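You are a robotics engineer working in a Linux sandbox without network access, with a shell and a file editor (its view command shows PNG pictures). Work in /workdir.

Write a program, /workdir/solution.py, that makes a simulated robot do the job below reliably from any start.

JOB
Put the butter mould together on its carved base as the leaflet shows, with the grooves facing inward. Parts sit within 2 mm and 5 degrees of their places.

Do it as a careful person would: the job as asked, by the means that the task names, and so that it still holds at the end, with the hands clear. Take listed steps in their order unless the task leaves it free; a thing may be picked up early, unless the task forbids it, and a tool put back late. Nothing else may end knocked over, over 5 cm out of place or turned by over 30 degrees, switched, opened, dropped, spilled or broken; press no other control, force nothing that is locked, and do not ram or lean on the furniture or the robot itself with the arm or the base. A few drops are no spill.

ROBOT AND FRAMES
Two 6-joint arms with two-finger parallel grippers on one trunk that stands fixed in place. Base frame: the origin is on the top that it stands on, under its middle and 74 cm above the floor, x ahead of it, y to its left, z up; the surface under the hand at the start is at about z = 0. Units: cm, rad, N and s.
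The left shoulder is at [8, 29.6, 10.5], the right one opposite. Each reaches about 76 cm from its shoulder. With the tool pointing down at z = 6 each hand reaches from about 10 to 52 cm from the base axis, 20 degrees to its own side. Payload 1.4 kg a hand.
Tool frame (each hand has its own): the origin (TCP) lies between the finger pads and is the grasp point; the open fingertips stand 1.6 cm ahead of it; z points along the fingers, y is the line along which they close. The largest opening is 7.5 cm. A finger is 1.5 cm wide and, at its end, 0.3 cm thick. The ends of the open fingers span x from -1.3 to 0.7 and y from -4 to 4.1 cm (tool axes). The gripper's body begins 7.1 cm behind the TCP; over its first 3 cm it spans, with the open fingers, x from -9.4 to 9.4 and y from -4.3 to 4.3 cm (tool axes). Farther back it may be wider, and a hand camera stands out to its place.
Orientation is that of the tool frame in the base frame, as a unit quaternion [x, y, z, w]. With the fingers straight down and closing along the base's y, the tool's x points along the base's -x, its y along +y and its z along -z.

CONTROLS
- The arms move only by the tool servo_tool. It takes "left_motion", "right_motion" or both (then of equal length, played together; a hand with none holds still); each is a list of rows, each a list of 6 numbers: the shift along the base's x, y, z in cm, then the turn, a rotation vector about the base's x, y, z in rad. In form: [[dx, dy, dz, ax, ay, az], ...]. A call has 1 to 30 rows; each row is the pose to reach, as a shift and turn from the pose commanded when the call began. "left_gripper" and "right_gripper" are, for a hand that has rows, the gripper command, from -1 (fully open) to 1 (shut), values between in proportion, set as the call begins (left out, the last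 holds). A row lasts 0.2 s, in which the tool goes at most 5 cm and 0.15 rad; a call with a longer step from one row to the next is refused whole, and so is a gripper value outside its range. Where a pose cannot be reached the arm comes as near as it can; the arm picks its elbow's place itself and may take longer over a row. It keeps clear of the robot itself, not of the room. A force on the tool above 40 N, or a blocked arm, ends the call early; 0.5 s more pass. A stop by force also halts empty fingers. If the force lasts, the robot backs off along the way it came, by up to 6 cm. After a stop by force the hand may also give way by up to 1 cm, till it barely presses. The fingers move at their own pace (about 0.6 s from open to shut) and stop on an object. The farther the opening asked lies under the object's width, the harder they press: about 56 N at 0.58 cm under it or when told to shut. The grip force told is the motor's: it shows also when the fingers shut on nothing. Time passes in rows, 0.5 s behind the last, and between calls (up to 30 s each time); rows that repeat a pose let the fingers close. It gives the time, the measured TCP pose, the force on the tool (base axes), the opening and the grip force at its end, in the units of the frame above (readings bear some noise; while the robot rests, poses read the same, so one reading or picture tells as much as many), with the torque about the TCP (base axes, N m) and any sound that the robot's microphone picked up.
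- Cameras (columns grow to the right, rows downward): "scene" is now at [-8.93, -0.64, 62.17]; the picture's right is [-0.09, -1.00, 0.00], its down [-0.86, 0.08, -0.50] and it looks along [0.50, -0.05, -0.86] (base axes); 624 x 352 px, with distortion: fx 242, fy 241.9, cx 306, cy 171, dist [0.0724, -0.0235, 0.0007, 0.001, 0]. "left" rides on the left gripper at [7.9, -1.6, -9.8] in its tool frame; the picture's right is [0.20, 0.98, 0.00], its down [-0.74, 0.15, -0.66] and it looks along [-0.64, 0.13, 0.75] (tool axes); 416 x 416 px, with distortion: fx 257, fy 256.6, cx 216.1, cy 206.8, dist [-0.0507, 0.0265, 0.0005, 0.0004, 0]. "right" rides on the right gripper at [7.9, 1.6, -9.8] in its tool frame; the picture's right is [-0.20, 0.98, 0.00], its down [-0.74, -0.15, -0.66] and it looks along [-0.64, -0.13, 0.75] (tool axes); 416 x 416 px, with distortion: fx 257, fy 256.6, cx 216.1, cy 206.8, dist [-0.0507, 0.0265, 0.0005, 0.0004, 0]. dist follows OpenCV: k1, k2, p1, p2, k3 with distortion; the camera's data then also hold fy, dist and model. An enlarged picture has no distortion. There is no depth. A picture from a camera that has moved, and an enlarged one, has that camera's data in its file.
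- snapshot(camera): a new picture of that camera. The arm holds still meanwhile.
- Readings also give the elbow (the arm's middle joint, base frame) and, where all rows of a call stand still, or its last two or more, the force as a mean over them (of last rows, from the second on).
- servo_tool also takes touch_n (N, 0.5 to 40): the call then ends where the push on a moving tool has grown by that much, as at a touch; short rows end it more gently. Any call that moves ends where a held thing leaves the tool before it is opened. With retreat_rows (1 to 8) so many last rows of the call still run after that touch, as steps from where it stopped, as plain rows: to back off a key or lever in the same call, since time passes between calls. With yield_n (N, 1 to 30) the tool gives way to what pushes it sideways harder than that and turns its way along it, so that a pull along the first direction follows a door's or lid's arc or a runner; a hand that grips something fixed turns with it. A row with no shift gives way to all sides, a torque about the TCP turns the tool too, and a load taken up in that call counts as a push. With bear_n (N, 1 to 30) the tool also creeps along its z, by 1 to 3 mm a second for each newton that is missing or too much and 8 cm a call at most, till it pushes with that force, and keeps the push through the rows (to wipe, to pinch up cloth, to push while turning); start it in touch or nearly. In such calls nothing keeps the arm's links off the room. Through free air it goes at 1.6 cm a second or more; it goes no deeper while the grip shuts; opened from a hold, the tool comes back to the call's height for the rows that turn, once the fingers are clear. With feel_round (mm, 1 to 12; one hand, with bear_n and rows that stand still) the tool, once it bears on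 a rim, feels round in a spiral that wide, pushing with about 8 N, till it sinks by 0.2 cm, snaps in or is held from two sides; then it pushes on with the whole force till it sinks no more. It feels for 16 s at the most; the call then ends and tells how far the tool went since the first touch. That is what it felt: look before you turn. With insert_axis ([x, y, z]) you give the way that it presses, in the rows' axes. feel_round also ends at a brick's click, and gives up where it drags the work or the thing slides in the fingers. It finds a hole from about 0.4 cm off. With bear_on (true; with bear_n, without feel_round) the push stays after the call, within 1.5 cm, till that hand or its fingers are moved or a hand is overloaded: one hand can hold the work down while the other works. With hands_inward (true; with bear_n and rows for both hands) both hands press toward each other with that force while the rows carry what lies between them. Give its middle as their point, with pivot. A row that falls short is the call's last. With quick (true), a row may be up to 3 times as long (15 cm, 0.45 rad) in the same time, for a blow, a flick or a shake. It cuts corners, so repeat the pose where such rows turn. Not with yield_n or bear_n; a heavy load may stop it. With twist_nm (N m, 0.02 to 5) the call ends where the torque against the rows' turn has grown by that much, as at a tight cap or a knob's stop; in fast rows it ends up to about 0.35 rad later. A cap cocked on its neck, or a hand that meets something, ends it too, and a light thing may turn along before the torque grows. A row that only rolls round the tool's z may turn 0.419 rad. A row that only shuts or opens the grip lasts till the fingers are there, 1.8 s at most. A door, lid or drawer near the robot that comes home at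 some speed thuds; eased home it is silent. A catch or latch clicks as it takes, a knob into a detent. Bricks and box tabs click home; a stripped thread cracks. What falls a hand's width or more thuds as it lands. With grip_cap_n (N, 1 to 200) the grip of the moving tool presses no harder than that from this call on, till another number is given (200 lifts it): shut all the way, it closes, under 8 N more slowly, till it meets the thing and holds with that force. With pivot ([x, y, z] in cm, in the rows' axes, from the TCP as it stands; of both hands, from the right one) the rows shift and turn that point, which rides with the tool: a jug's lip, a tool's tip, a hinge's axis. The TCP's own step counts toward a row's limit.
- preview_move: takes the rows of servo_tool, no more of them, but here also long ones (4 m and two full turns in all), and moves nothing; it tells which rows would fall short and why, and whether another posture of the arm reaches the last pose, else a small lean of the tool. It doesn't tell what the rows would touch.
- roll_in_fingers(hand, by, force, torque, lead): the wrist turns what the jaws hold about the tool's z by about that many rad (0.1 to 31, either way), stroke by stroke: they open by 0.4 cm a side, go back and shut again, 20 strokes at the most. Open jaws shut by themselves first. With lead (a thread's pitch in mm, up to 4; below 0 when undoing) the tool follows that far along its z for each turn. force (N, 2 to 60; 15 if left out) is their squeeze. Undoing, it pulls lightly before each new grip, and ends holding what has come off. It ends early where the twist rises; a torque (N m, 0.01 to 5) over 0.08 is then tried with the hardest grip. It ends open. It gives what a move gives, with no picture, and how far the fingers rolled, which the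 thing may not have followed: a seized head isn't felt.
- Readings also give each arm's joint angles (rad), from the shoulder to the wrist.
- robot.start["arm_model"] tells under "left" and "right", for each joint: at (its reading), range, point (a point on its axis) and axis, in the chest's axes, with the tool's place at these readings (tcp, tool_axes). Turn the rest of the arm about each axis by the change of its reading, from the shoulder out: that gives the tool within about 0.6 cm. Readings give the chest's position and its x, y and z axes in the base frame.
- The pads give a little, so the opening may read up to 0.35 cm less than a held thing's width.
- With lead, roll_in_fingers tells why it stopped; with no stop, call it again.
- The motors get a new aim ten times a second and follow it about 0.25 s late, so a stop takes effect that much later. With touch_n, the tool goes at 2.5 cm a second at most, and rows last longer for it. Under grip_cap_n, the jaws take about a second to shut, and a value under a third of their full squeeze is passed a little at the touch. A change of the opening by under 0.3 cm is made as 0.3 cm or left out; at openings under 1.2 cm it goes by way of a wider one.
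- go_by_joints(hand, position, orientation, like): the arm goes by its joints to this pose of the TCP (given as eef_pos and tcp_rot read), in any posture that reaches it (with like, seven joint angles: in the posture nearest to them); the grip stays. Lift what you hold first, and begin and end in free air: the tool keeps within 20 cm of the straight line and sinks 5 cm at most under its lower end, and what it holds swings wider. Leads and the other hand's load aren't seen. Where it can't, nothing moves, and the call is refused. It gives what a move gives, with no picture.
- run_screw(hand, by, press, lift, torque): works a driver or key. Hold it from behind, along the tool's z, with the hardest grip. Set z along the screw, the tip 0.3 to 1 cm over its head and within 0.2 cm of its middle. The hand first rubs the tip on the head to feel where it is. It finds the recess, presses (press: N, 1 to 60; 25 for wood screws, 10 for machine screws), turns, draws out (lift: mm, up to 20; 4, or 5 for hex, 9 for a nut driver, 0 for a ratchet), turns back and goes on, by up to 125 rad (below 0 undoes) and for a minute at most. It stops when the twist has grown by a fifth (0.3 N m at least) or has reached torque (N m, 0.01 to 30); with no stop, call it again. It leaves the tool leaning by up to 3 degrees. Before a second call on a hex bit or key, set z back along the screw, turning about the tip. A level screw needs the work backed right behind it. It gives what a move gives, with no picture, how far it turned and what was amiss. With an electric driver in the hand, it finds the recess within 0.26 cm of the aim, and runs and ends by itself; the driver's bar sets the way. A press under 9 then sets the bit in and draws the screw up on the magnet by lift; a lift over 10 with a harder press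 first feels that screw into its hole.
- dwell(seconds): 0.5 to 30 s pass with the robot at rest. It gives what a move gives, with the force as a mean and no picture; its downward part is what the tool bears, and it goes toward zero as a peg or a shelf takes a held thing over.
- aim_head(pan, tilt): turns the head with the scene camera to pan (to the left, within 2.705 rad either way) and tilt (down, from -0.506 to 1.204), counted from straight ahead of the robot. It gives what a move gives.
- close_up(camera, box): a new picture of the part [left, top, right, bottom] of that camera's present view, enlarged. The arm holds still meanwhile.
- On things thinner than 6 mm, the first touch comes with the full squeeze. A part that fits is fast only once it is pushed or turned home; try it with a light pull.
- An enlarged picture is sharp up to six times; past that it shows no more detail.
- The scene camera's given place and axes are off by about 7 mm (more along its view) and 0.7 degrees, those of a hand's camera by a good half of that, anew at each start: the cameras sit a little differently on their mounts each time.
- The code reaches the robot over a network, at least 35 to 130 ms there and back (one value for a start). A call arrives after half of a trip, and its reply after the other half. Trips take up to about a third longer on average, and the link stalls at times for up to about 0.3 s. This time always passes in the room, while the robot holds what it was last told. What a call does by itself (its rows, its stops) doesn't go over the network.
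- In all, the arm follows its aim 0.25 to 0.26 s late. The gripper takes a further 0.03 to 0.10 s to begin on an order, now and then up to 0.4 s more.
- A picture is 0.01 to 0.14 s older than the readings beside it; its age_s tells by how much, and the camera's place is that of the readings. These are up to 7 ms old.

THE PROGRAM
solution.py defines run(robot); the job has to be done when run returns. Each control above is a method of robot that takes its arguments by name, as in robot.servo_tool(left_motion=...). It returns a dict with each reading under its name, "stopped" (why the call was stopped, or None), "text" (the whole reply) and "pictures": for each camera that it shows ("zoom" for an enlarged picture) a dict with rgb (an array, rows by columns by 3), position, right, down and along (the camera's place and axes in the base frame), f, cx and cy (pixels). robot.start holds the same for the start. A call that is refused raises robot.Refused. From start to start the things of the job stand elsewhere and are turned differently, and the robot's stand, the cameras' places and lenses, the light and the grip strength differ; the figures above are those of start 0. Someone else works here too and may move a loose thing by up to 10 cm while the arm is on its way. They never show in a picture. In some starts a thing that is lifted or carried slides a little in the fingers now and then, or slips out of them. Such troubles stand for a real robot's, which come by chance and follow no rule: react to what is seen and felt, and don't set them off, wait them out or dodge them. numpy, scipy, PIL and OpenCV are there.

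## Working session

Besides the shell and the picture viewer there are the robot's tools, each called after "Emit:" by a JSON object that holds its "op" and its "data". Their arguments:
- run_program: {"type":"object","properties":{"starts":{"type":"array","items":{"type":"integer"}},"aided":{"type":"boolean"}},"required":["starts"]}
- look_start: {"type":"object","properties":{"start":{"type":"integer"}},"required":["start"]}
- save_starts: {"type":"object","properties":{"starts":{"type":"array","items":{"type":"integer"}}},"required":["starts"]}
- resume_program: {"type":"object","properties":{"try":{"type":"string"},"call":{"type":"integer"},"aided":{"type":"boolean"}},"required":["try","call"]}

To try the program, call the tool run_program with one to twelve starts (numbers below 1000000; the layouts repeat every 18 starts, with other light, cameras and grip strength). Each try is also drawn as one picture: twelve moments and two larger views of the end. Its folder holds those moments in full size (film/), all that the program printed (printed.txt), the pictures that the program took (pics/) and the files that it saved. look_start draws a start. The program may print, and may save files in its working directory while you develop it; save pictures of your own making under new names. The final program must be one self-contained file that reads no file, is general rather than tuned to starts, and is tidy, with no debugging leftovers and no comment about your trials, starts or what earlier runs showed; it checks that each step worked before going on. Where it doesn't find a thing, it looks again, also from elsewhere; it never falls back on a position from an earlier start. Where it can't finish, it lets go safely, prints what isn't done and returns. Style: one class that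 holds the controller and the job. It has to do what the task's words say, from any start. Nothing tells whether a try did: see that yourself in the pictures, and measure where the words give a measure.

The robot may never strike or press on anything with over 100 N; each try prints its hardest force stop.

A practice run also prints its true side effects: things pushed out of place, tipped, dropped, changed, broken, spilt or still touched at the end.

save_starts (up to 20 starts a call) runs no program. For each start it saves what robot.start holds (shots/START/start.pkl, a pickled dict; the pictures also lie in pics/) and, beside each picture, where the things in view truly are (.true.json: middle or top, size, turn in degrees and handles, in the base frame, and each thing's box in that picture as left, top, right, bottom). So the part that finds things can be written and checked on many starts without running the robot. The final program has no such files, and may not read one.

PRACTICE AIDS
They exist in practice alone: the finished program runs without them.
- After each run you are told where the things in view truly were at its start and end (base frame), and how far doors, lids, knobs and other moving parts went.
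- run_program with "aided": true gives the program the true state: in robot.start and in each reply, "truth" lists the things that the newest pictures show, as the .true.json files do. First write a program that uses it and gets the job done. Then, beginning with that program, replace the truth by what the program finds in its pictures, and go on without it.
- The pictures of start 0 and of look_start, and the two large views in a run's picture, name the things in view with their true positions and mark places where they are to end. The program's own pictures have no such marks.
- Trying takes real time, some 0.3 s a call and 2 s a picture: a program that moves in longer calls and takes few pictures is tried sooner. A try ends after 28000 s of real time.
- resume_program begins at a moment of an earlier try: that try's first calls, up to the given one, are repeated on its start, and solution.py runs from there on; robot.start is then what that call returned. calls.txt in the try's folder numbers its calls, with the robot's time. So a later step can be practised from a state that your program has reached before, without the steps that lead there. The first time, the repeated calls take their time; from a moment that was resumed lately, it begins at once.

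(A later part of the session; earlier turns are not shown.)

```bash
cd /workdir && cat src/m_core.py src/n_survey.py
```

```text
# ---------------------------------------------------------------- the controller and the job

COUNTS = {"base": 1, "plunger": 1, "side": 2, "board": 2, "tie": 2}
FOLDED = np.array([0, -0.5, 0, 1.45, 0, 0])
HEADROOM = 8.5
REGRIP = 7.0
ROUNDS = 14
FIRST_DOUBT = np.diag(np.repeat([1.2, 0.02, 0.03], [3, 3, 6]) ** 2)
SHAKE = np.array([0.012, 0.012, -0.012, 0.02, -0.02, 0.02])


class MouldBuilder:
    """Drives both arms and the cameras, and does the job. A step that fails raises RuntimeError."""

    def __init__(self, robot):
        self.robot, self.readings = robot, robot.start
        self.troubles = (RuntimeError, ValueError, IndexError, robot.Refused)
        self.chance = np.random.default_rng(1)
        self.arms = [self.new_arm(name) for name in SHOULDERS]
        self.head = Record(pose=np.eye(4), tint=TABLE_TINT, aim=robot.start["head pan, tilt"], wide=None)
        self.parts, self.riders, self.room, self.failed_grips = [], [], [], []
        self.table = self.bare = self.first_place = self.last_grip = None

    # ------------------------------------------------------------ arms

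    def new_arm(self, name):
        """root and bias correct the readings to where the arm truly is; doubt is their covariance."""
        home, aim, picture = pose(SHOULDERS[name]), self.read_pose(name), self.readings["pictures"][name]
        arm = Record(name=name, home=home, aim=aim, root=home, bias=np.zeros(6), load=None, opening=FULL_OPENING,
                     doubt=FIRST_DOUBT, sag=np.zeros(6), lost=False, tint=TABLE_TINT,
                     looked_from=posture(home, aim), mount=inverse(aim) @ camera_pose(picture), mount_fit=0)
        self.calibrate(arm, picture)
        return arm

    def calibrate(self, arm, picture):
        mount, share = true_mount(picture, arm.mount, self.width(arm))
        if share > max(arm.mount_fit, 0.4):
            arm.mount, arm.mount_fit = mount, share

    def read_pose(self, name):
        return pose(self.readings[f"{name}_eef_pos"], Rotation.from_quat(self.readings[f"{name}_tcp_rot"]).as_matrix())

    def width(self, arm):
        return self.readings[f"{arm.name}_gripper_width"]

    def angles(self, arm):
        return posture(arm.home, self.read_pose(arm.name))

    def frames(self, arm, angles=None):
        return chain(arm.root, (self.angles(arm) if angles is None else angles) + arm.bias)

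    def tool(self, arm):
        return self.frames(arm)[6]

    def angles_for(self, arm, tools):
        return posture(arm.root, tools) - arm.bias

    def body(self, arm):
        frames = self.frames(arm)
        return [Record(pose=frames[6], shape=PAWS)] + [Record(pose=frames[k], shape=s) for k, s in LIMBS.items()]

    def fixtures(self):
        return POLE + [Record(pose=arm.home, shape=FOOT) for arm in self.arms]

    def room_for(self, arm, angles, opening, grip=None, without=None, floor=0.0, others=True):
        """The free distance round the arm in each posture. grip is a load's shape and pose in the hand."""
        frames = self.frames(arm, angles)
        other = next(other for other in self.arms if other is not arm)
        parts = [part for part in self.parts if part is not without and part is not arm.load]
        things = self.room + POLE + parts + (self.body(other) if others else [])
        spheres = np.r_[LIMB_BALLS[6], finger_balls(opening)]
        if grip is not None:
            load = balls(grip.shape, 0.1)
            spheres = np.r_[spheres, np.c_[carry(grip.pose, load[:, :3]), load[:, 3]]]
        free = [clearance(frames[:, 6], spheres, things + self.fixtures()[len(POLE):], floor),
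                clearance(inverse(frames[:, 1]) @ frames[:, 6], spheres, [Record(pose=np.eye(4), shape=LIMBS[1])]) + 1]
        free += [clearance(frames[:, k], LIMB_BALLS[k], things) for k in (1, 2, 3)]
        return np.min(free, 0)

    def room_now(self, arm, angles, floor=0.0):
        if arm.load is None:
            return self.room_for(arm, angles, arm.opening, floor=floor)
        return self.room_for(arm, angles, self.width(arm), Record(shape=arm.load.shape, pose=arm.load.in_hand), floor=floor)

    # ------------------------------------------------------------ moving

    def command(self, arm, tools, **options):
        """Plays the read-frame poses as rows. Tells whether they all ran."""
        rows = [gap(tool, arm.aim).round(5).tolist() for tool in tools]
        reply = self.readings = self.robot.servo_tool(**{f"{arm.name}_motion": rows}, **options)
        complete = not reply["stopped"] and not any("out of reach" in key for key in reply)
        arm.aim = tools[-1] if complete else self.read_pose(arm.name)
        if arm.load is not None:
            arm.load.pose = self.tool(arm) @ arm.load.in_hand
            if self.width(arm) < arm.load.width - 0.55:
                self.forget(arm.load)
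                kind, arm.load = arm.load.kind, None
                raise RuntimeError(f"the {kind} slipped out of the fingers")
        return complete

    def drive(self, arm, goal, pace=3.5):
        """Moves the joints straight to the posture, by at most pace cm a row, easing in and out."""
        arm.sag = np.zeros(6)
        path = np.linspace(posture(arm.home, arm.aim), goal, 30)
        tools = chain(arm.home, path)[:, 6]
        steps = np.array([gap(b, a) for a, b in zip(tools, tools[1:])])
        effort = np.maximum(np.linalg.norm(steps[:, :3], axis=1), np.linalg.norm(steps[:, 3:], axis=1) * 26)
        done = np.r_[0, np.cumsum(effort + 1e-9)] / pace
        count = int(done[-1]) + 1
        marks = np.r_[0.4, np.arange(count) + 1.2, count + 0.6] / (count + 0.6) * done[-1]
        rows = np.stack([np.interp(marks, done, column) for column in path.T], -1)
        for part in np.array_split(chain(arm.home, rows)[:, 6], -(-len(rows) // 20)):
            if not self.command(arm, part):
                raise RuntimeError(f"the {arm.name} arm was stopped: {self.readings['stopped'] or 'out of reach'}")

    def route(self, arm, goal, margin, floor):
        """Postures that lead to the goal in straight joint moves that keep the margin, where the ends allow it."""
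        ends = np.array([self.angles(arm), goal])
        allowed = self.room_now(arm, ends, floor) - 0.15

        def passable(first, second):
            line = np.linspace(first, second, int(norm((second - first) * SWEEP) / 1.5) + 2)
            away = np.linalg.norm((line[:, None] - ends) * SWEEP, axis=2)
            needed = np.minimum((allowed + 0.15 * np.maximum(away - 12, 0)).min(1), margin)
            return (self.room_now(arm, line, floor) >= needed).all()

        if passable(*ends):
            return [goal]
        shares = self.chance.uniform(-0.3, 1.3, (400, 1)).clip(0, 1)
        scatter = self.chance.normal((0, -0.5, 0.1, 0, 0, 0), (0.4, 0.6, 0.6, 0.4, 0.3, 0.4), (400, 6))
        nodes = ends[0] + (ends[1] - ends[0]) * shares + scatter * self.chance.uniform(0.05, 1, (400, 1))
        nodes = nodes[leeway(nodes) > 0.04]
        nodes = np.r_[ends, nodes[self.room_now(arm, nodes, floor) > min(allowed.min() + 1, margin)][:150]]
        lengths = np.linalg.norm((nodes[:, None] - nodes) * SWEEP, axis=2) + 3
        lengths[0, 1] = lengths[1, 0] = 0
        checked = set()
        for _ in range(600):
            onward = dijkstra(lengths, indices=1, return_predecessors=True)[1]
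            if onward[0] < 0:
                break
            path = [0]
            while path[-1] != 1:
                path.append(onward[path[-1]])
            for a, b in zip(path, path[1:]):
                if (a, b) not in checked and not passable(nodes[a], nodes[b]):
                    lengths[a, b] = lengths[b, a] = 0
                    break
                checked.add((a, b))
            else:
                return nodes[path[1:]]
        raise RuntimeError(f"no free way for the {arm.name} arm")

    def travel(self, arm, goal, margin=2.0, floor=HEADROOM, pace=3.5):
        if not leeway(goal) >= 0:
            raise RuntimeError(f"out of the {arm.name} arm's reach")
        for stop in self.route(arm, goal, margin, floor):
            self.drive(arm, stop, pace)

    def raised(self, arm, tool, subject=None):
        """A posture close above the tool pose, over everything on the table and with the subject in view."""
        outward = unit((tool[:3, 3] - arm.root[:3, 3]) * (1, 1, 0))
        moves = np.array(list(itertools.product(np.arange(0, 19, 1.5), (0, 3, 7, 12), np.arange(-0.27, 0.9, 0.09))))
        tools = np.array([nudge(tool, np.r_[Z * up - outward * back, np.cross(outward, Z) * tilt])
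                          for up, back, tilt in moves])
        angles = self.angles_for(arm, tools)
        usable = leeway(angles) > 0.005
        if not usable.any():
            raise RuntimeError(f"the {arm.name} arm cannot rise")
        angles = angles[usable]
        costs = np.abs(moves[usable]) @ (0.3, 0.7, 10) + 100 * np.maximum(0.05 - leeway(angles), 0)
        if subject is not None:
            points = (inverse(tools[usable] @ arm.mount) @ subject.pose)[:, :3] @ np.c_[corners(subject.shape.bounds), [1] * 8].T
            costs += 30 * ramp(np.abs(points[:, :2]).max(1) / np.maximum(points[:, 2], 1), 0.6, 0.9).mean(1)
        return angles[np.argmin(costs - 10 * np.minimum(self.room_now(arm, angles, HEADROOM), 2.2))]

    def rise(self, arm):
        if self.room_now(arm, self.angles(arm)[None], HEADROOM)[0] < 1.5:
            self.travel(arm, self.raised(arm, self.tool(arm)), 1.0, 0.0, 2.0)

    def park(self, arm, azimuth=0.6):
        goal = FOLDED + np.eye(6)[0] * azimuth * np.sign(arm.home[1, 3])
        if norm(self.angles(arm) - goal) > 0.1:
            self.rise(arm)
            self.travel(arm, goal)

    def set_opening(self, arm, opening):
        self.command(arm, [arm.aim], **{f"{arm.name}_gripper": float(np.clip(1 - 2 * opening / FULL_OPENING, -1, 1))})
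        arm.opening = opening

    # ------------------------------------------------------------ the scene camera

    def scene_view(self, picture):
        self.head.tint = table_tint(picture["rgb"], self.head.tint)
        return veil(make_view(picture, self.head, camera_pose(picture), self.head.tint), self.robot_blocks())

    def turn_head(self, pan):
        """A wide view, with the head turned by pan from where it looks at the work."""
        aim = np.add(self.head.aim, (pan, 0))
        if norm(aim - self.readings["head pan, tilt"]) > 0.02:
            self.readings = self.robot.aim_head(pan=float(aim[0]), tilt=float(aim[1]))
        picture = self.robot.snapshot(camera="scene")["pictures"]["scene"]
        if self.head.wide is not None:
            motion = camera_pose(picture) @ inverse(self.head.wide.mount)
            self.head.pose = motion @ self.head.pose @ inverse(motion)
        self.head.wide = self.scene_view(picture)
        return self.head.wide

    def head_link(self):
        return link(self.head, None, self.head.pose, (0.5, 0.5, 0.5, 0.01, 0.01, 0.01), self.head.wide.mount[:3, 3])

    def zoom_box(self, box, power):
        """The box of the wide view, widened to the picture's proportions and enlarged by power at most."""
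        size = self.head.wide.size
        span = size * np.clip(((box[2:] - box[:2] + 10) / size).max(), 1 / power, 1)
        corner = np.clip((box[:2] + box[2:] - span) / 2, 0, size - span)
        return np.r_[corner, corner + span].astype(int)

    def zoom(self, box):
        return self.scene_view(self.robot.close_up(camera="scene", box=box.tolist())["pictures"]["zoom"])

    def robot_blocks(self):
        return self.fixtures() + [piece for arm in self.arms for piece in self.body(arm)]

    def standing(self):
        return [part for part in self.parts if part.in_hand is None]

    def map_room(self):
        """Finds the table, the walls and the leaflet."""
        views = [self.turn_head(pan) for pan in (0.6, -0.6, 0)]
        layers = np.any([map_layers(view, self.robot_blocks()) for view in views], 0)
        layers[..., 1:] &= ~layers[..., :1]
        rim = table_outline(layers)
        self.table = cv2.fillConvexPoly(np.zeros(layers.shape[:2], np.uint8), rim, 1)
        self.room = find_walls(layers, rim) + find_leaflet(layers, self.table)
        self.bare = cv2.morphologyEx(layers[..., 0].astype(np.uint8), cv2.MORPH_CLOSE, disc(2))
        self.bare &= cv2.erode(self.table, disc(6))

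    def on_the_table(self, view):
        """Where the view looks at the table within the arms' reach, and not at the leaflet."""
        places = ground_point(view, np.dstack(np.meshgrid(*map(np.arange, view.size))), 2)
        cells = ((places[..., :2] - MAP_CORNER) / CELL).astype(np.float32)
        inside = cv2.remap(self.table, cells[..., 0], cells[..., 1], cv2.INTER_NEAREST) > 0
        near = np.min([np.linalg.norm(places - arm.home[:3, 3], axis=-1) for arm in self.arms], 0) < 82
        faces = [block(thing.pose, (-21, 21, 0, 1, 0.5, 30)) for thing in self.room if thing.pose[2, 2] < 0.99]
        loads = [block(arm.load.pose, (arm.load.shape.bounds.T + (-2, 2)).ravel()) for arm in self.arms if arm.load]
        return inside & near & (silhouette(view, faces + loads) == 0)

    def missing(self):
        return [kind for kind, count in COUNTS.items() if sum(part.kind == kind for part in self.parts) < count]

    def close_views(self, wide):
        """Enlarged views of all the wood and brass that the wide view shows on the table."""
        tinted = (wide.red + 0.25 * wide.yellow > 0.17) & (wide.yellow > 0) & self.on_the_table(wide)
        boxes = []
        for patch in sorted(patches(wide, tinted, 4), key=lambda patch: -norm(patch.box[2:] - patch.box[:2])):
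            if not any((box[:2] < patch.box[:2] - 4).all() and (box[2:] > patch.box[2:] + 4).all() for box in boxes):
                boxes.append(self.zoom_box(patch.box, 3.5))
        return [self.zoom(box) for box in boxes]

    def identify(self, views):
        """Adds the parts that the views show and that aren't known yet."""
        found, sought = [], {kind: SHAPES[kind] for kind in self.missing()}
        if self.riders:
            sought["base"] = loaded_base(self.riders)
        for view in views:
            region, tried = self.on_the_table(view), []
            for _ in range(8):
                fresh = [patch for patch in patches(view, wood_left(view, self.parts + found) & region, 5)
                         if in_frame(view, patch.box.reshape(2, 2), 1).all()
                         and not any(norm(patch.box - box) < 8 for box in tried)]
                if not fresh:
                    break
                tried.append(fresh[0].box)
                part = spot(view, fresh[0], sought, self.parts + found)
                found += [part] if part else []
        for part in sorted(found, key=lambda part: (part.kind != "base", -part.share)):
            if part.kind in self.missing():
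                part.shape = SHAPES[part.kind]
                self.parts.append(part)
            while part.kind == "base" and self.riders:
                self.parts.append(self.riders.pop())
                self.parts[-1].pose = part.pose @ self.parts[-1].rest

    def search_seats(self, views):
        """Adds a missing part that has fallen into its seat."""
        kind = self.next_kind()
        for seat in self.free_seats(kind) if kind in self.missing() and self.named("base") else ():
            part = new_part(kind, seat)
            part.on_base, part.seat = True, seat
            self.parts.append(part)
            seen, share = self.measure_seat(part, views)
            if seen > 25 and share > 0.8:
                return self.check_seat(part, views)
            self.forget(part)

    def refit(self, views, reaches):
        parts = self.standing()
        result = fit(views, parts, [self.head_link()] + [self.part_link(part) for part in parts], reaches, 4)
        self.accept()
        return result

    def gone(self, wide):
        """The parts in whose places the wide view shows the table."""
        table = np.hypot(wide.red, wide.yellow) < 0.11
        masks = [(part, silhouette(wide, [part]) > 0) for part in self.standing()]
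        return [part for part, mask in masks if (table & mask).sum() > (0.25 if part.kind == "base" else 0.55) * mask.sum()]

    def watch(self):
        for part in self.gone(self.turn_head(0)):
            raise RuntimeError(f"a {part.kind} has been moved")

    def forget_moved(self, wide, views):
        """Forgets the parts that the pictures don't show in their places."""
        for part in sorted(self.gone(wide), key=lambda part: part.kind != "base"):
            self.forget(part)
        result = self.refit(views, (6, 4, 3, 2))
        for part in self.standing():
            if part.seat is None and doubted(result, part, 0.55):
                self.forget(part)
        for part in self.standing():
            if part.seat is not None and (doubted(result, part, 0.65) or misfit(part.kind, part.rest, part.seat) > 1):
                self.check_seat(part, views)

    def forget(self, part):
        """Drops what is known of a part's place. Parts that are seated on a forgotten base are kept as its riders."""
        if part.kind == "base":
            self.riders += [other for other in self.parts if other.seat is not None]
            self.parts = [other for other in self.parts if not other.on_base]
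        self.parts = [other for other in self.parts if other is not part]

    def survey(self):
        """Clears the view and finds all the parts."""
        for arm in self.arms:
            if self.table is None:
                self.drive(arm, FOLDED + np.eye(6)[0] * self.angles(arm)[0])
        for arm in self.arms:
            self.park(arm)
            if arm.lost:
                arm.root, arm.bias, arm.doubt, arm.lost = arm.home, np.zeros(6), FIRST_DOUBT, False
        if self.table is None:
            self.map_room()
        for pan in (0, 0.5, -0.5):
            wide = self.turn_head(pan)
            views = self.close_views(wide)
            self.forget_moved(wide, views)
            self.identify(views)
            self.refit(views, (3, 2, 2))
            self.search_seats(views)
            if not self.missing():
                break
        else:
            raise RuntimeError("cannot find: " + ", ".join(self.missing()))
        if pan:
            self.turn_head(0)
        if self.first_place is None:
            self.first_place = self.base().pose
```

```bash
cd /workdir && cat src/o_plan.py src/p_look.py
```

```text
    # ------------------------------------------------------------ planning

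    def named(self, kind):
        return [part for part in self.parts if part.kind == kind]

    def base(self):
        return self.named("base")[0]

    def effort(self, arm, stations, margin):
        """What it costs to pass through these sets of tool poses: more when slanted or near the joints' limits."""
        free = leeway(self.angles_for(arm, np.array(stations))).min(0)
        return np.where(free > margin, 60 * np.maximum(0.25 - free, 0) ** 2, np.inf) + 2 * (1 + stations[0][..., 2, 2])

    def access(self, arm, tools, openings, lift, without, margin):
        """What it costs to stand in each tool pose, to back off from it and to rise from it by lift."""
        stations = [tools, backed_off(tools, HOVER), lifted(tools, lift)]
        costs = self.effort(arm, stations, margin)
        for opening, station in itertools.product(np.unique(openings), stations):
            chosen = np.flatnonzero(np.isfinite(costs) & (openings == opening))
            if len(chosen):
                free = self.room_for(arm, self.angles_for(arm, station[chosen]), opening, without=without, others=False)
                costs[chosen] += np.where(free > (-0.2 if arm.load else 0), 0.5 * np.maximum(1 - free, 0), np.inf)
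        return costs

    def ways_to_take(self, arm, part, margin):
        """For each grip, the best tool pose and opening. Closing askew on a thin part turns it into line.

        Grips like those that have led to trouble cost more.
        """
        grips = GRIPS[part.kind]
        ways = Record(grips=grips, costs=np.full(len(grips.costs), np.inf), tools=grips.tools.copy(), openings=grips.widths + 0)
        others = [other for other in self.parts if other is not part] + self.room + self.fixtures()
        for twist in TWISTS:
            frames = np.array([swing(place, Z * twist * DEG) for place in carry(part.pose, grips.pads)]) @ part.pose
            tools = frames @ grips.tools
            openings = np.minimum(opening_for(grips.widths) + abs(twist) / 12, FULL_OPENING)
            costs = self.access(arm, tools, openings, 2.0, None if twist else part, margin) + grips.costs
            if twist:
                free = (grips.widths < 2) & (clearance(frames, balls(part.shape, 0), others) > 0.5)
                costs += np.where(free, 3 + abs(twist) / 15, np.inf)
            for failed in self.failed_grips:
                steps = np.abs(tools - failed.tool)[:, :3]
                costs += 3 * (failed.arm is arm) * (steps[..., :3].max((1, 2)) < 0.3) * (steps[..., 3].max(1) < 2)
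            better = costs < ways.costs
            ways.costs[better], ways.tools[better], ways.openings[better] = costs[better], tools[better], openings[better]
        return ways

    def seat_costs(self, arm, part, seats, grips, margin):
        """The cost of setting the part into each of the seats with each of the grips."""
        slant = 1 + grips.tools[:, 2, 2]
        own = np.where(slant < 0.55, 8 * slant + 100 * np.maximum(slant - 0.22, 0) + 2 * grips.costs, np.inf)
        return np.array([own + self.access(arm, lifted(self.base().pose @ seat, 0.1) @ grips.tools,
                                           grips.widths + 0.6, DEPTHS[part.kind] + 0.5, part, margin) for seat in seats])

    def resting_places(self, part):
        """Poses on bare table, where the part can be put down to be taken in another way."""
        cells = np.argwhere(cv2.erode(self.bare, disc(norm(part.shape.bounds[1, :2]) + 1)))[:, ::-1]
        places = cell_place(self.chance.permutation(cells))
        reach = np.min([np.linalg.norm(places - arm.root[:2, 3], axis=1) for arm in self.arms], 0)
        rests = [np.eye(3)]
        if part.rest[2, 2] < 0.9:
            rests += [part.rest[:3, :3], turn(TIPPED[part.kind]), turn(-TIPPED[part.kind])]
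        frames = np.array([on_table(part.kind, turn(Z * self.chance.uniform(0, 7)) @ rests[k % len(rests)], place)
                           for k, place in enumerate(places[(reach > 16) & (reach < 55) & (places[:, 0] > 8)][:600])])
        frames = frames.reshape(-1, 4, 4)
        others = self.room + self.fixtures() + [other for other in self.parts if other is not part]
        return frames[clearance(frames, balls(part.shape, 0), others) > 4]

    def rest_costs(self, arm, places, grips, margin):
        """The cost of each grip at each resting place, with only the table in the way. Crowded places cost more."""
        costs = np.full((len(places), len(grips.tools)), np.inf)
        spheres = np.r_[LIMB_BALLS[6], finger_balls(4)]
        stances = np.unique(places[:, 2].round(2), axis=0, return_inverse=True)[1].ravel()
        for stance in set(stances):
            rows = np.flatnonzero(stances == stance)
            free = np.flatnonzero(clearance(places[rows[0]] @ grips.tools, spheres, [], 0) > 0.02)
            tools = places[rows, None] @ grips.tools[free]
            costs[np.ix_(rows, free)] = self.effort(arm, [tools, lifted(tools, 4)], margin) + grips.costs[free]
        apart = np.min([np.linalg.norm(places[:, :2, 3] - part.pose[:2, 3], axis=1) for part in self.standing()], 0)
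        return costs + np.interp(apart, (8, 20, 60), (1.2, 0, 0.6))[:, None]

    def onward_costs(self, part, seats, places):
        """For each resting place, the cost of bringing the part on to a seat, by way of more such places if need be."""
        grips = GRIPS[part.kind]
        resting = np.hstack([self.rest_costs(arm, places, grips, 0.12) for arm in self.arms])
        holding = np.hstack([self.seat_costs(arm, part, seats, grips, 0.08).min(0) for arm in self.arms])
        for _ in range(3):
            onward = (resting + holding).min(1)
            holding = np.minimum(holding, (resting + onward[:, None]).min(0, initial=np.inf) + REGRIP)
        return onward

    def plan(self, part, seats, arms, margin, direct=True):
        """The best way to bring the part to one of the seats or, failing that, to a resting place."""
        seats, turned = zip(*[(seat, same) for seat in seats for same in alike(part.kind, seat)])
        choices = []
        for arm in arms:
            if arm.load is part:
                grip = Record(tools=inverse(part.in_hand)[None], widths=np.array([part.width]), costs=np.zeros(1))
                choices.append((arm, Record(grips=grip, costs=[0], tools=[self.tool(arm)], openings=[part.width])))
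            else:
                choices.append((arm, self.ways_to_take(arm, part, margin)))

        def best(arm, ways, costs, goals, labels):
            row, grip = np.unravel_index((costs + ways.costs).argmin(), costs.shape)
            return Record(cost=costs[row, grip] + ways.costs[grip], arm=arm, tool=ways.tools[grip], row=row,
                          opening=ways.openings[grip], grip=ways.grips.tools[grip], width=ways.grips.widths[grip],
                          goal=goals[row], seat=labels[row])

        options = [best(arm, ways, self.seat_costs(arm, part, turned, ways.grips, margin), turned, seats)
                   for arm, ways in choices if direct]
        detour = part.kind != "base" and all(option.cost > REGRIP for option in options)
        places = self.resting_places(part) if detour else []
        if len(places):
            onward = self.onward_costs(part, turned, places)[:, None] + REGRIP
            for arm, ways in choices:
                costs = self.rest_costs(arm, places, ways.grips, margin) + onward
                for _ in range(30):
                    option = best(arm, ways, costs, places, [None] * len(places))
                    if self.access(arm, (option.goal @ option.grip)[None], np.array([option.width + 1]), 4, part, margin)[0] < np.inf:
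                        options.append(option)
                        break
                    costs[option.row] = np.inf
        return min(options, key=lambda option: option.cost, default=Record(cost=np.inf))

    def awkwardness(self, frame):
        """What the hardest seat costs, by reach alone, if the base stands in this pose."""
        arm, worst = min(self.arms, key=lambda arm: norm(arm.home[:3, 3] - frame[:3, 3])), 0
        for kind, seat in [(kind, seat) for kind in SEATS for seat in SEATS[kind]]:
            grips = GRIPS[kind].tools[(GRIPS[kind].tools[:, 2, 2] < -0.7) & (GRIPS[kind].costs < 0.9)]
            tools = np.array([frame @ same @ grips for same in alike(kind, seat)])
            costs = self.effort(arm, [tools, backed_off(tools, HOVER), lifted(tools, DEPTHS[kind] + 1)], 0.07)
            worst = max(worst, (costs + 8 * (1 + grips[:, 2, 2])).min())
        return min(worst, 20)

    def handier_place(self):
        """Where a seat is awkward to reach: a better pose for the empty base, close to where it first stood."""
        base = self.base()
        now = self.awkwardness(base.pose)
        if now < 2.5 or any(part.on_base for part in self.parts):
            return None
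        others = self.room + self.fixtures() + [part for part in self.parts if part is not base]
        options = [(now - 1, None)]
        for shift, way, yaw in itertools.product((2, 3.6), np.arange(12) * 30 * DEG, np.arange(-20, 21, 10) * DEG):
            place = nudge(self.first_place, np.r_[turn(Z * way) @ X * shift, Z * yaw])
            free = clearance(np.array([blend(base.pose, place, s) for s in (0.25, 0.5, 0.75, 1)]), balls(base.shape, 0), others)
            if free.min() > 1:
                options.append((self.awkwardness(place) + 0.05 * shift + 0.5 * abs(yaw) + 0.2 * (5 - free[-1]), place))
        return min(options, key=lambda option: option[0])[1]

    # ------------------------------------------------------------ the hand cameras

    def hand_view(self, arm):
        picture = self.robot.snapshot(camera=arm.name)["pictures"][arm.name]
        if arm.mount_fit < 0.7 and arm.load is None:
            self.calibrate(arm, picture)
        arm.tint = table_tint(picture["rgb"], arm.tint)
        hand = Record(pose=self.tool(arm))
        return veil(make_view(picture, hand, arm.mount, arm.tint), [Record(pose=hand.pose, shape=hand_shape(self.width(arm)))])

    def scene_close(self, things):
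        points = np.concatenate([carry(thing.pose, corners(thing.shape.bounds + [-Z, 3 * Z])) for thing in things])
        spots = project(self.head.wide, points)[0]
        return self.zoom(self.zoom_box(np.r_[spots.min(0), spots.max(0)], 5))

    def sensitivity(self, arm):
        """How the tool moves with the arm's root and with each joint's bias."""
        frames = self.frames(arm)
        place = frames[6, :3, 3]
        joints = [np.r_[np.cross(frame[:3, axis], place - frame[:3, 3]), frame[:3, axis]] for frame, axis in zip(frames, AXES)]
        return np.c_[lever(place - arm.root[:3, 3]), np.transpose(joints)]

    def correct(self, arm, tool, covariance):
        """Shares the gap between the arm's model and the tool as seen among the root and the joints."""
        slope = self.sensitivity(arm)
        expected = slope @ arm.doubt @ slope.T
        gain = arm.doubt @ slope.T @ np.linalg.inv(expected)
        for _ in range(3):
            step = gain @ gap(tool, self.tool(arm))
            arm.root, arm.bias = nudge(arm.root, step[:6]), arm.bias + step[6:]
        arm.doubt = arm.doubt - gain @ (expected - covariance) @ gain.T

    def part_link(self, part, hand=None):
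        if part.in_hand is not None:
            spin = 0.05 if part.kind == "plunger" else 0.008
            return link(part, hand, part.in_hand, (0.25, 0.05, 0.25, 0.008, 0.04, spin), carry(inverse(part.in_hand), PAD))
        if part.on_base:
            return link(part, self.base(), part.rest, (0.08, 0.08, 0.05, 0.015, 0.015, 0.015))
        return table_link(part, 0.15 if part.kind == "base" else 0.3, 0.01 if part.kind == "base" else 0.03)

    def accept(self, hand=None):
        """Takes the fitted poses as what is expected from now on."""
        for part in self.parts:
            if part.in_hand is not None:
                part.in_hand = part.in_hand if hand is None else inverse(hand.pose) @ part.pose
            elif part.on_base:
                part.rest = inverse(self.base().pose) @ part.pose
            else:
                part.rest = on_table(part.kind, levelled(part.pose, part.rest), middle_of(part))

    def fit_hand(self, views, bond, reaches):
        links = [bond] + [self.part_link(part, bond.child) for part in self.parts] + [self.head_link()] * (len(views) - 1)
        return fit(views, self.parts, links, reaches)

    def lock_on(self, arm, views):
        """Fits the hand to the parts that stand in its view; first from where it should be, then from farther off."""
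        hand, slope = views[0].carrier, self.sensitivity(arm)
        spread = slope @ arm.doubt @ slope.T
        blur = np.sqrt(np.trace(spread[:3, :3]) / 15 ** 2 + np.trace(spread[3:, 3:]))
        bodies, held = self.parts + [hand, self.head], [arm.load] * (arm.load is not None)
        before, bond, outcomes = [body.pose for body in bodies], link(hand, None, hand.pose, spread), []
        for sweep in (0, 2 * blur + 0.05, 2 * blur + 0.15)[int(blur > 0.035):]:
            for body, frame in zip(bodies, before):
                body.pose = frame
            if sweep:
                turn_to_match(views[0], self.standing(), held, sweep)
                for part in held:
                    part.pose = hand.pose @ part.in_hand
            result = self.fit_hand(views, bond, (14, 9, 5, 3, 2) if sweep else (7, 4, 2.5, 2))
            seen, share = support(result, self.standing(), views[:1])
            self.note(arm, result, sweep)
            if bond.strain < 5 and (share > 0.5 or seen < 15):
                outcomes.append((seen * (share - 0.4), result, [body.pose for body in bodies]))
                if share > 0.72 or seen < 15:
                    break
        _, result, poses = max(outcomes, key=lambda outcome: outcome[0], default=(0, None, before))
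        for body, frame in zip(bodies, poses):
            body.pose = frame
        return result

    def refind_load(self, arm, views, result):
        """Seeks a load that has slid or swung in the fingers."""
        part, hand = arm.load, views[0].carrier
        trials = [hand.pose @ pose((x, 0, z)) @ swing(PAD, Y * angle) @ part.in_hand
                  for x, z in ((0, 0), (0, 0.8), (0.8, 0.3), (-0.8, 0.3)) for angle in (0, 0.25, -0.25, 0.5, -0.5)]
        refind(views, self.parts, part, trials, (0.4, 0.4, 0.4, 0.1, 0.1, 0.1), carry(inverse(part.in_hand), PAD))
        part.in_hand = inverse(hand.pose) @ part.pose
        return self.fit_hand(views, result.links[0], (4, 2.5, 2))

    def look(self, arm, subject, least_share=0.45):
        """Measures the hand and its load against the parts. The subject must be seen where it is expected."""
        moved = min(norm(self.angles(arm) - arm.looked_from), 1.0)
        arm.doubt = arm.doubt + np.diag(np.repeat([0.03 + 0.1 * moved, 0.0005, 0.002 + 0.005 * moved], [3, 3, 6]) ** 2)
        arm.looked_from = self.angles(arm)
        views = [self.hand_view(arm)]
        if arm.load is not None or subject.on_base:
            views.append(self.scene_close([self.base() if subject.on_base else subject, arm.load or subject]))
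        result = self.lock_on(arm, views)
        if result and arm.load and (doubted(result, arm.load, 0.4) or doubted(result, arm.load, 0.6, views[1:])):
            result = self.refind_load(arm, views, result)
            self.note(arm, result, -1)
        if result is None or doubted(result, subject, least_share):
            arm.lost = True
            raise RuntimeError(f"the {arm.name} hand does not see the parts where they were")
        self.correct(arm, views[0].carrier.pose, result.covariance[:6, :6])
        self.accept(views[0].carrier)
        if arm.load is not None and doubted(result, arm.load, 0.4):
            raise RuntimeError(f"cannot tell how the {arm.load.kind} sits in the fingers")
        return views

    def note(self, *_):
        pass

    def measure_seat(self, part, views):
        """Fits a part that stands on the base, beginning at its seat. Gives its support."""
        middle = part.shape.bounds.mean(0)
        place = self.base().pose @ nearest(part.kind, part.seat, part.rest)
        axis = X if part.kind == "side" else Y
        trials = [lifted(place @ swing(middle, axis * angle), rise) for rise in (0, 0.4) for angle in (0, 0.35, -0.35)]
        for tried in (trials[:1], trials):
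            seen, share = refind(views, self.parts, part, tried, (0.2, 0.2, 0.2, 0.08, 0.08, 0.08), middle, (5, 3, 2, 2))
            part.rest = inverse(self.base().pose) @ part.pose
            self.trace_seat(part, seen, share)
            if share > 0.75 and misfit(part.kind, part.rest, part.seat) < 1:
                break
        return seen, share

    def check_seat(self, part, views):
        """A part keeps its seat only if the pictures show it there."""
        seen, share = self.measure_seat(part, views)
        if seen > 15 and share < 0.55:
            self.forget(part)
            raise RuntimeError(f"the {part.kind} is not in its place")
        if seen > 15 and misfit(part.kind, part.rest, part.seat) > 1:
            part.seat = None

    def trace_seat(self, *_):
        pass
```

```bash
cd /workdir && cat src/a_math.py src/b_shapes.py src/d_arm.py src/e_room.py
```

```text
"""Assembles the butter mould in the leaflet's order: sides, end boards, ties, plunger.

Lengths are in cm, angles in rad, poses are 4 x 4 matrices. The parts are found by fitting
their known shapes to the pictures, and the same fit tells where each hand truly is.
"""
import itertools
from types import SimpleNamespace as Record

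import cv2
import numpy as np
from scipy.optimize import least_squares
from scipy.sparse.csgraph import dijkstra
from scipy.spatial.transform import Rotation

DEG = np.pi / 180
X, Y, Z = np.eye(3)


# ---------------------------------------------------------------- poses

def turn(vector):
    return cv2.Rodrigues(np.asarray(vector, float))[0]


def turn_of(rotation):
    return Rotation.from_matrix(rotation).as_rotvec()


def pose(place=(0, 0, 0), rotation=None):
    out = np.eye(4)
    out[:3, 3] = place
    if rotation is not None:
        out[:3, :3] = rotation
    return out


def flat_pose(x, y, z, yaw):
    return pose((x, y, z), turn(Z * yaw))


def swing(point, vector):
    """The motion that turns by the rotation vector about the point."""
    return pose(point, turn(vector)) @ pose(-np.asarray(point, float))


def inverse(frame):
    return np.linalg.inv(frame)


def carry(frame, points):
    return np.asarray(points, float) @ frame[:3, :3].T + frame[:3, 3]


def nudge(frame, step):
    """The frame, shifted by step[:3] and turned about its own origin by step[3:], in base axes."""
    return pose(frame[:3, 3] + step[:3], turn(step[3:]) @ frame[:3, :3])


def gap(goal, frame):
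    """The step that nudges frame onto goal."""
    return np.r_[goal[:3, 3] - frame[:3, 3], turn_of(goal[:3, :3] @ frame[:3, :3].T)]


def blend(first, second, share):
    return nudge(first, gap(second, first) * share)


def lifted(frame, height):
    return pose(Z * height) @ frame


def lever(arm):
    """The matrix that turns a step of a body into the step of its point at that offset."""
    out = np.eye(6)
    out[:3, 3:] = np.cross(arm, np.eye(3))
    return out


def norm(v):
    return float(np.linalg.norm(v))


def unit(v):
    return v / (np.linalg.norm(v, axis=-1, keepdims=True) + 1e-12)


# ---------------------------------------------------------------- shapes

def mirrored(boxes, axis):
    """The boxes (x0, x1, y0, y1, z0, z1) together with their mirror images along the axis."""
    flipped = [list(box) for box in boxes]
    for box in flipped:
        box[2 * axis:2 * axis + 2] = -box[2 * axis + 1], -box[2 * axis]
    return boxes + flipped


def creases(boxes):
    """The straight edges of a union of boxes, as pairs of end points."""
    cuts = [np.unique(boxes[:, :, axis].round(4)) for axis in range(3)]
    middles = np.stack(np.meshgrid(*[(c[1:] + c[:-1]) / 2 for c in cuts], indexing="ij"), -1)[..., None, :]
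    filled = np.pad(((middles > boxes[:, 0]) & (middles < boxes[:, 1])).all(-1).any(-1), 1)
    edges = []
    for a, b, c in ((0, 1, 2), (1, 2, 0), (2, 0, 1)):
        cells = filled.transpose(a, b, c).astype(int)
        code = cells[:, :-1, :-1] + 2 * cells[:, 1:, :-1] + 4 * cells[:, :-1, 1:] + 8 * cells[:, 1:, 1:]
        code[np.isin(code, (3, 5, 10, 12, 15))] = 0
        for j, k in zip(*np.nonzero(code.any(0))):
            ends = np.flatnonzero(np.diff(code[:, j, k]))
            for i0, i1 in zip(ends, ends[1:]):
                if code[i0 + 1, j, k]:
                    edge = np.zeros((2, 3))
                    edge[:, a], edge[:, b], edge[:, c] = (cuts[a][i0], cuts[a][i1]), cuts[b][j], cuts[c][k]
                    edges.append(edge)
    return np.array(edges)


def corners(box):
    return np.array(list(itertools.product(*box.T)))


def shape(boxes, posts=()):
    """A solid of boxes and upright round posts (radius, z0, z1)."""
    sharp = np.array(boxes, float).reshape(-1, 3, 2).transpose(0, 2, 1)
    solid = np.array(list(sharp) + [[(-r, -r, z0), (r, r, z1)] for r, z0, z1 in posts])
    ring = np.array([turn(Z * a) @ X for a in np.arange(10) * np.pi / 5])
    hulls = [corners(box) for box in sharp]
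    hulls += [np.r_[ring * r + Z * z0, ring * r + Z * z1] for r, z0, z1 in posts]
    bounds = np.array([solid[:, 0].min(0), solid[:, 1].max(0)])
    return Record(boxes=solid, sharp=len(sharp), edges=creases(sharp), hulls=hulls, bounds=bounds)


def block(frame, *boxes):
    return Record(pose=frame, shape=shape(boxes))


SHAPES = {
    "base": shape([(-9.8, 9.8, -6.4, 6.4, 0, 1.4), (-9.8, 9.8, -2.92, 2.92, 0, 2.2)]
                  + mirrored([(-9.8, 9.8, 4.48, 6.4, 0, 2.2)], 1) + mirrored([(8.08, 9.8, -6.4, 6.4, 0, 2.2)], 0)),
    "side": shape([(-8, 8, -0.7, 0.18, 0, 5.8), (-6.8, 6.8, -0.7, 0.18, 0, 6.2), (-5.32, 5.32, -0.7, 0.7, 0, 6.2)]
                  + mirrored([(6.28, 6.8, -0.7, 0.7, 0, 6.2), (6.28, 8, -0.7, 0.7, 0, 5.8)], 0)),
    "board": shape([(-0.4, 0.4, -3.45, 3.45, 0, 5.4)]),
    "tie": shape([(-0.55, 0.55, -4.85, 4.85, 1.55, 2.6)] + mirrored([(-0.55, 0.55, 4.46, 4.85, 0, 2.6)], 1)),
    "plunger": shape([(-5.32, 5.32, -2.92, 2.92, 0, 1.25)], [(0.9, 1.25, 5.6), (1.5, 5.6, 8.4)]),
}


# ---------------------------------------------------------------- arms

SHOULDERS = {"left": (6, 30, 10.5), "right": (6, -30, 10.5)}
LOW = np.array([-2.55, -1.536, -1.536, -1.536, -1.536, -2.06])
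HIGH = np.array([2.55, 2.06, 1.483, 1.536, 1.536, 2.06])
AXES = [2, 1, 1, 1, 2, 0]
OFFSETS = [(0, 0, 0), (2, 0, 0), (0, 0, 26.4), (24.5, 0, 6), (7.4, 0, 0), (0, 0, 0)]
FLANGE = pose((16.63, 0, -4.4), [[0, 0, 1], [0, 1, 0], [-1, 0, 0]])
DOWN = np.diag([-1.0, 1.0, -1.0])
SWEEP = np.array([40, 40, 35, 20, 18, 9])
FULL_OPENING = 7.5
TIP = np.array([0.1, 0, 1.3])
FINGER = np.array([(-4.55, 0.11, -3.5), (-0.59, -0.09, 1.2), (0.76, -0.09, 1.2),
                   (0.76, 0.2, 1.2), (0.75, 0.67, -1.41), (0.8, 1.7, -4.0)])
FOOT = shape([(-5, 3.3, -10.3, 10.3, -10.5, -9), (-5, 5, -5, 5, -10.5, 4)])
LIMBS = {1: shape([(-4, 4, -4.5, 4.5, -3, 31)]),
         2: shape([(-4, 8, -4, 4, -4, 9.5), (6, 26, -3.2, 3.2, 2.8, 9.2)]),
         3: shape([(-3.5, 11, -3.7, 3.7, -3.5, 8)]),
         6: shape([(-7.6, -1.2, -3.2, 3.2, -19, -10), (-9.4, 0.8, -4.3, 4.3, -10, -5.6),
                   (0, 10.2, -3.3, 3.3, -12.4, -9.2)])}
PAWS = shape([(-5, 0.8, -5.5, 5.5, -5.6, 1.4)])


def chain(root, angles):
    """The frames of an arm's six links and of its tool, for any number of postures."""
    frames, frame = [], root
    for axis, offset, angle in zip(AXES, OFFSETS, np.moveaxis(np.asarray(angles, float), -1, 0)):
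        joint = np.tile(pose(offset), angle.shape + (1, 1))
        a, b = (axis + 1) % 3, (axis + 2) % 3
        joint[..., a, a] = joint[..., b, b] = np.cos(angle)
        joint[..., b, a], joint[..., a, b] = np.sin(angle), -np.sin(angle)
        frame = frame @ joint
        frames.append(frame)
    return np.stack(frames + [frame @ FLANGE], -3)


def posture(root, tools):
    """The joint angles that bring the tool to the poses; NaN where the arm is too short."""
    wrist = inverse(root) @ tools @ inverse(FLANGE)
    x, y, z = np.moveaxis(wrist[..., :3, 3], -1, 0)
    yaw = np.arctan2(y, x)
    cos, sin = np.cos(yaw)[..., None], np.sin(yaw)[..., None]
    outward = cos * wrist[..., 0, :3] + sin * wrist[..., 1, :3]
    sideways = cos * wrist[..., 1, :3] - sin * wrist[..., 0, :3]
    pitch = np.arctan2(-wrist[..., 2, 0], outward[..., 0])
    reach, rise = np.hypot(x, y) - 2 - 7.4 * np.cos(pitch), z + 7.4 * np.sin(pitch)
    span = np.hypot(reach, rise)
    with np.errstate(invalid="ignore"):
        upper = np.arctan2(rise, reach) + np.arccos((26.4 ** 2 + span ** 2 - 24.5 ** 2 - 6 ** 2) / (52.8 * span))
    fore = np.arctan2(6, 24.5) - np.arctan2(rise - 26.4 * np.sin(upper), reach - 26.4 * np.cos(upper))
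    return np.stack([yaw, np.pi / 2 - upper, fore + upper - np.pi / 2, pitch - fore,
                     np.arcsin(np.clip(sideways[..., 0], -1, 1)),
                     np.arctan2(-sideways[..., 2], sideways[..., 1])], -1)


def leeway(angles):
    """How far the postures stay from the joints' limits and from a stretched elbow."""
    free = np.minimum(angles - LOW, HIGH - angles).min(-1)
    return np.nan_to_num(np.minimum(free, (angles[..., 2] + 1.2) / 2), nan=-1.0)


def balls(solid, margin):
    """Spheres (x, y, z, radius) that fill the solid's boxes and mark their corners."""
    out = []
    for box in solid.boxes:
        radius = (box[1] - box[0]).min() / 2
        counts = np.ceil((box[1] - box[0]) / max(2 * radius, 1.5) + 0.5).astype(int)
        lines = [np.unique(np.linspace(a + radius, b - radius, n).round(3)) for a, b, n in zip(*box, counts)]
        out += [(*centre, radius + margin) for centre in itertools.product(*lines)]
        out += [(*corner, margin / 2) for corner in corners(box)]
    return np.array(out)


def finger_balls(opening):
    levels = [(TIP[2], -0.65, 0.3, 0.02), (0.5, -1.2, 0.42, 0.1), (-0.4, -2, 0.55, 0.2), (-1.4, -2.8, 0.75, 0.3),
              (-2.7, -3.9, 1.25, 0.4), (-4, -5, 1.8, 0.5), (-5.6, -9.3, 2.3, 0.5)]
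    out = []
    for (z, back, thickness, margin), side in itertools.product(levels, (1, -1)):
        for x in np.linspace(back, 0.8, min(5, int(2.5 - back))):
            out.append((x, side * (opening / 2 + thickness), z, margin))
            if z > -2:
                out.append((x, side * opening / 2, z, min(margin, 0.15)))
    return np.array(out)


LIMB_BALLS = {index: balls(solid, 1.0) for index, solid in LIMBS.items()}


def box_distance(points, boxes):
    beyond = np.maximum(boxes[..., 0, :] - points, points - boxes[..., 1, :])
    return np.sqrt((np.maximum(beyond, 0) ** 2).sum(-1)) + np.minimum(beyond.max(-1), 0)


def clearance(frames, spheres, things, floor=-np.inf):
    """For each frame, the free distance (up to 5 cm) between the spheres that it carries and the things."""
    points = spheres[:, :3] @ frames[:, :3, :3].transpose(0, 2, 1) + frames[:, None, :3, 3]
    radii = spheres[:, 3]
    least = np.minimum((points[..., 2] - radii).min(1) - floor, 5.0)
    middle = spheres[:, :3].mean(0)
    extent = (np.linalg.norm(spheres[:, :3] - middle, axis=1) + radii).max()
    middles = frames[:, :3, :3] @ middle + frames[:, :3, 3]
    for thing in things:
        into = inverse(thing.pose)
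        near = np.flatnonzero(box_distance(carry(into, middles), thing.shape.bounds) - extent < least)
        if len(near):
            local = carry(into, points[near])
            free = box_distance(local, thing.shape.bounds) - radii
            rows, columns = np.nonzero(free < least[near, None])
            free[rows, columns] = box_distance(local[rows, columns, None], thing.shape.boxes).min(1) - radii[columns]
            least[near] = np.minimum(least[near], free.min(1))
    return least


# ---------------------------------------------------------------- the room

CELL = 0.5
MAP_CORNER = np.array([-30.0, -90.0])
MAP_SIZE = (300, 360)
POLE = [block(np.eye(4), (-5, 4.5, -4.8, 4.8, 0, 9)),
        block(pose((0, 0, 5), turn(Y * -0.3)), (-3.5, 3.5, -3.5, 3.5, 0, 70))]


def map_layers(view, robot):
    """Seen from above: where the picture shows the table, something pale, the floor, or anything else."""
    cells = np.stack(np.meshgrid(*map(np.arange, MAP_SIZE), [0]), -1)[:, :, 0] * CELL + np.r_[MAP_CORNER, 0]
    pixels, depth = project(view, cells)
    shown = cv2.dilate(silhouette(view, robot), np.ones((7, 7))) == 0
    table = np.hypot(view.red, view.yellow) < 0.11
    pale = ~table & (view.red < 0.25) & (view.yellow < 0)
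    floor = view.red - view.yellow > 0.36
    classes = np.dstack([table, pale, floor, ~table]) & shown[..., None]
    pixels = pixels.astype(np.float32)
    layers = cv2.remap(classes.astype(np.float32), pixels[..., 0], pixels[..., 1], cv2.INTER_LINEAR)
    return (layers > 0.5) & (depth > 20)[..., None]


def cell_place(cells):
    return np.asarray(cells, float) * CELL + MAP_CORNER


def disc(radius):
    size = 2 * round(radius / CELL) + 1
    return cv2.getStructuringElement(cv2.MORPH_ELLIPSE, (size, size))


def table_outline(layers):
    """The table's corners, in map cells."""
    table = cv2.morphologyEx(layers[..., 0].astype(np.uint8), cv2.MORPH_OPEN, disc(1))
    _, labels, stats, _ = cv2.connectedComponentsWithStats(table)
    large = 1 + np.flatnonzero(stats[1:, cv2.CC_STAT_AREA] * CELL ** 2 > 40)
    if not len(large):
        raise RuntimeError("the table is not in view")
    return cv2.approxPolyDP(cv2.convexHull(cv2.findNonZero(np.isin(labels, large).astype(np.uint8))), 4, True)[:, 0]


def find_walls(layers, rim):
    """A wall stands on each edge of the table behind which there is something pale and no floor."""
    walls = []
    for start, end in zip(rim, np.roll(rim, -1, 0)):
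        along = unit(end - start)
        outward = np.array([along[1], -along[0]])
        probes = (np.linspace(start, end, 60) + outward * 3 / CELL).astype(int)
        probes = probes[((probes >= 0) & (probes < MAP_SIZE)).all(1)]
        _, pale, floor, _ = layers[probes[:, 1], probes[:, 0]].sum(0) * norm(end - start) * CELL / 60
        if pale > 10 and floor < 0.1 * pale:
            frame = flat_pose(*cell_place((start + end) / 2), 0, np.arctan2(outward[1], outward[0]))
            walls.append(block(frame, (-1.5, 50, -100, 100, -50, 150)))
    return walls


def find_leaflet(layers, inside):
    """The leaflet, from its foot: a straight pale edge of 42 cm with table before and beside it."""
    pale = layers[..., 1] & (cv2.erode(inside, disc(4)) > 0)
    evidence = pale.astype(np.float32) - layers[..., 0]
    x, y = np.meshgrid(*[np.arange(-48, 49) * CELL] * 2)
    best = (0, None)
    for yaw in np.arange(-180, 180, 2) * DEG:
        along, behind = x * np.cos(yaw) + y * np.sin(yaw), y * np.cos(yaw) - x * np.sin(yaw)
        face = (np.abs(along) < 21) & (behind > 0) & (behind < 1.5)
        around = (np.abs(along) < 23) & (behind > -1.5) & (behind < np.where(np.abs(along) < 21, 0, 1))
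        pattern = np.where(face, 1 / face.sum(), -0.3 * around / around.sum()).astype(np.float32)
        _, score, _, cell = cv2.minMaxLoc(cv2.matchTemplate(evidence, pattern, cv2.TM_CCORR))
        if score > best[0]:
            best = (score, flat_pose(*cell_place(np.add(cell, 48)), 0, yaw))
    if best[0] < 0.7:
        return []
    return [block(best[1] @ pose(rotation=turn(X * -27 * DEG)), (-22, 22, -1, 25, -12, 31))]
```

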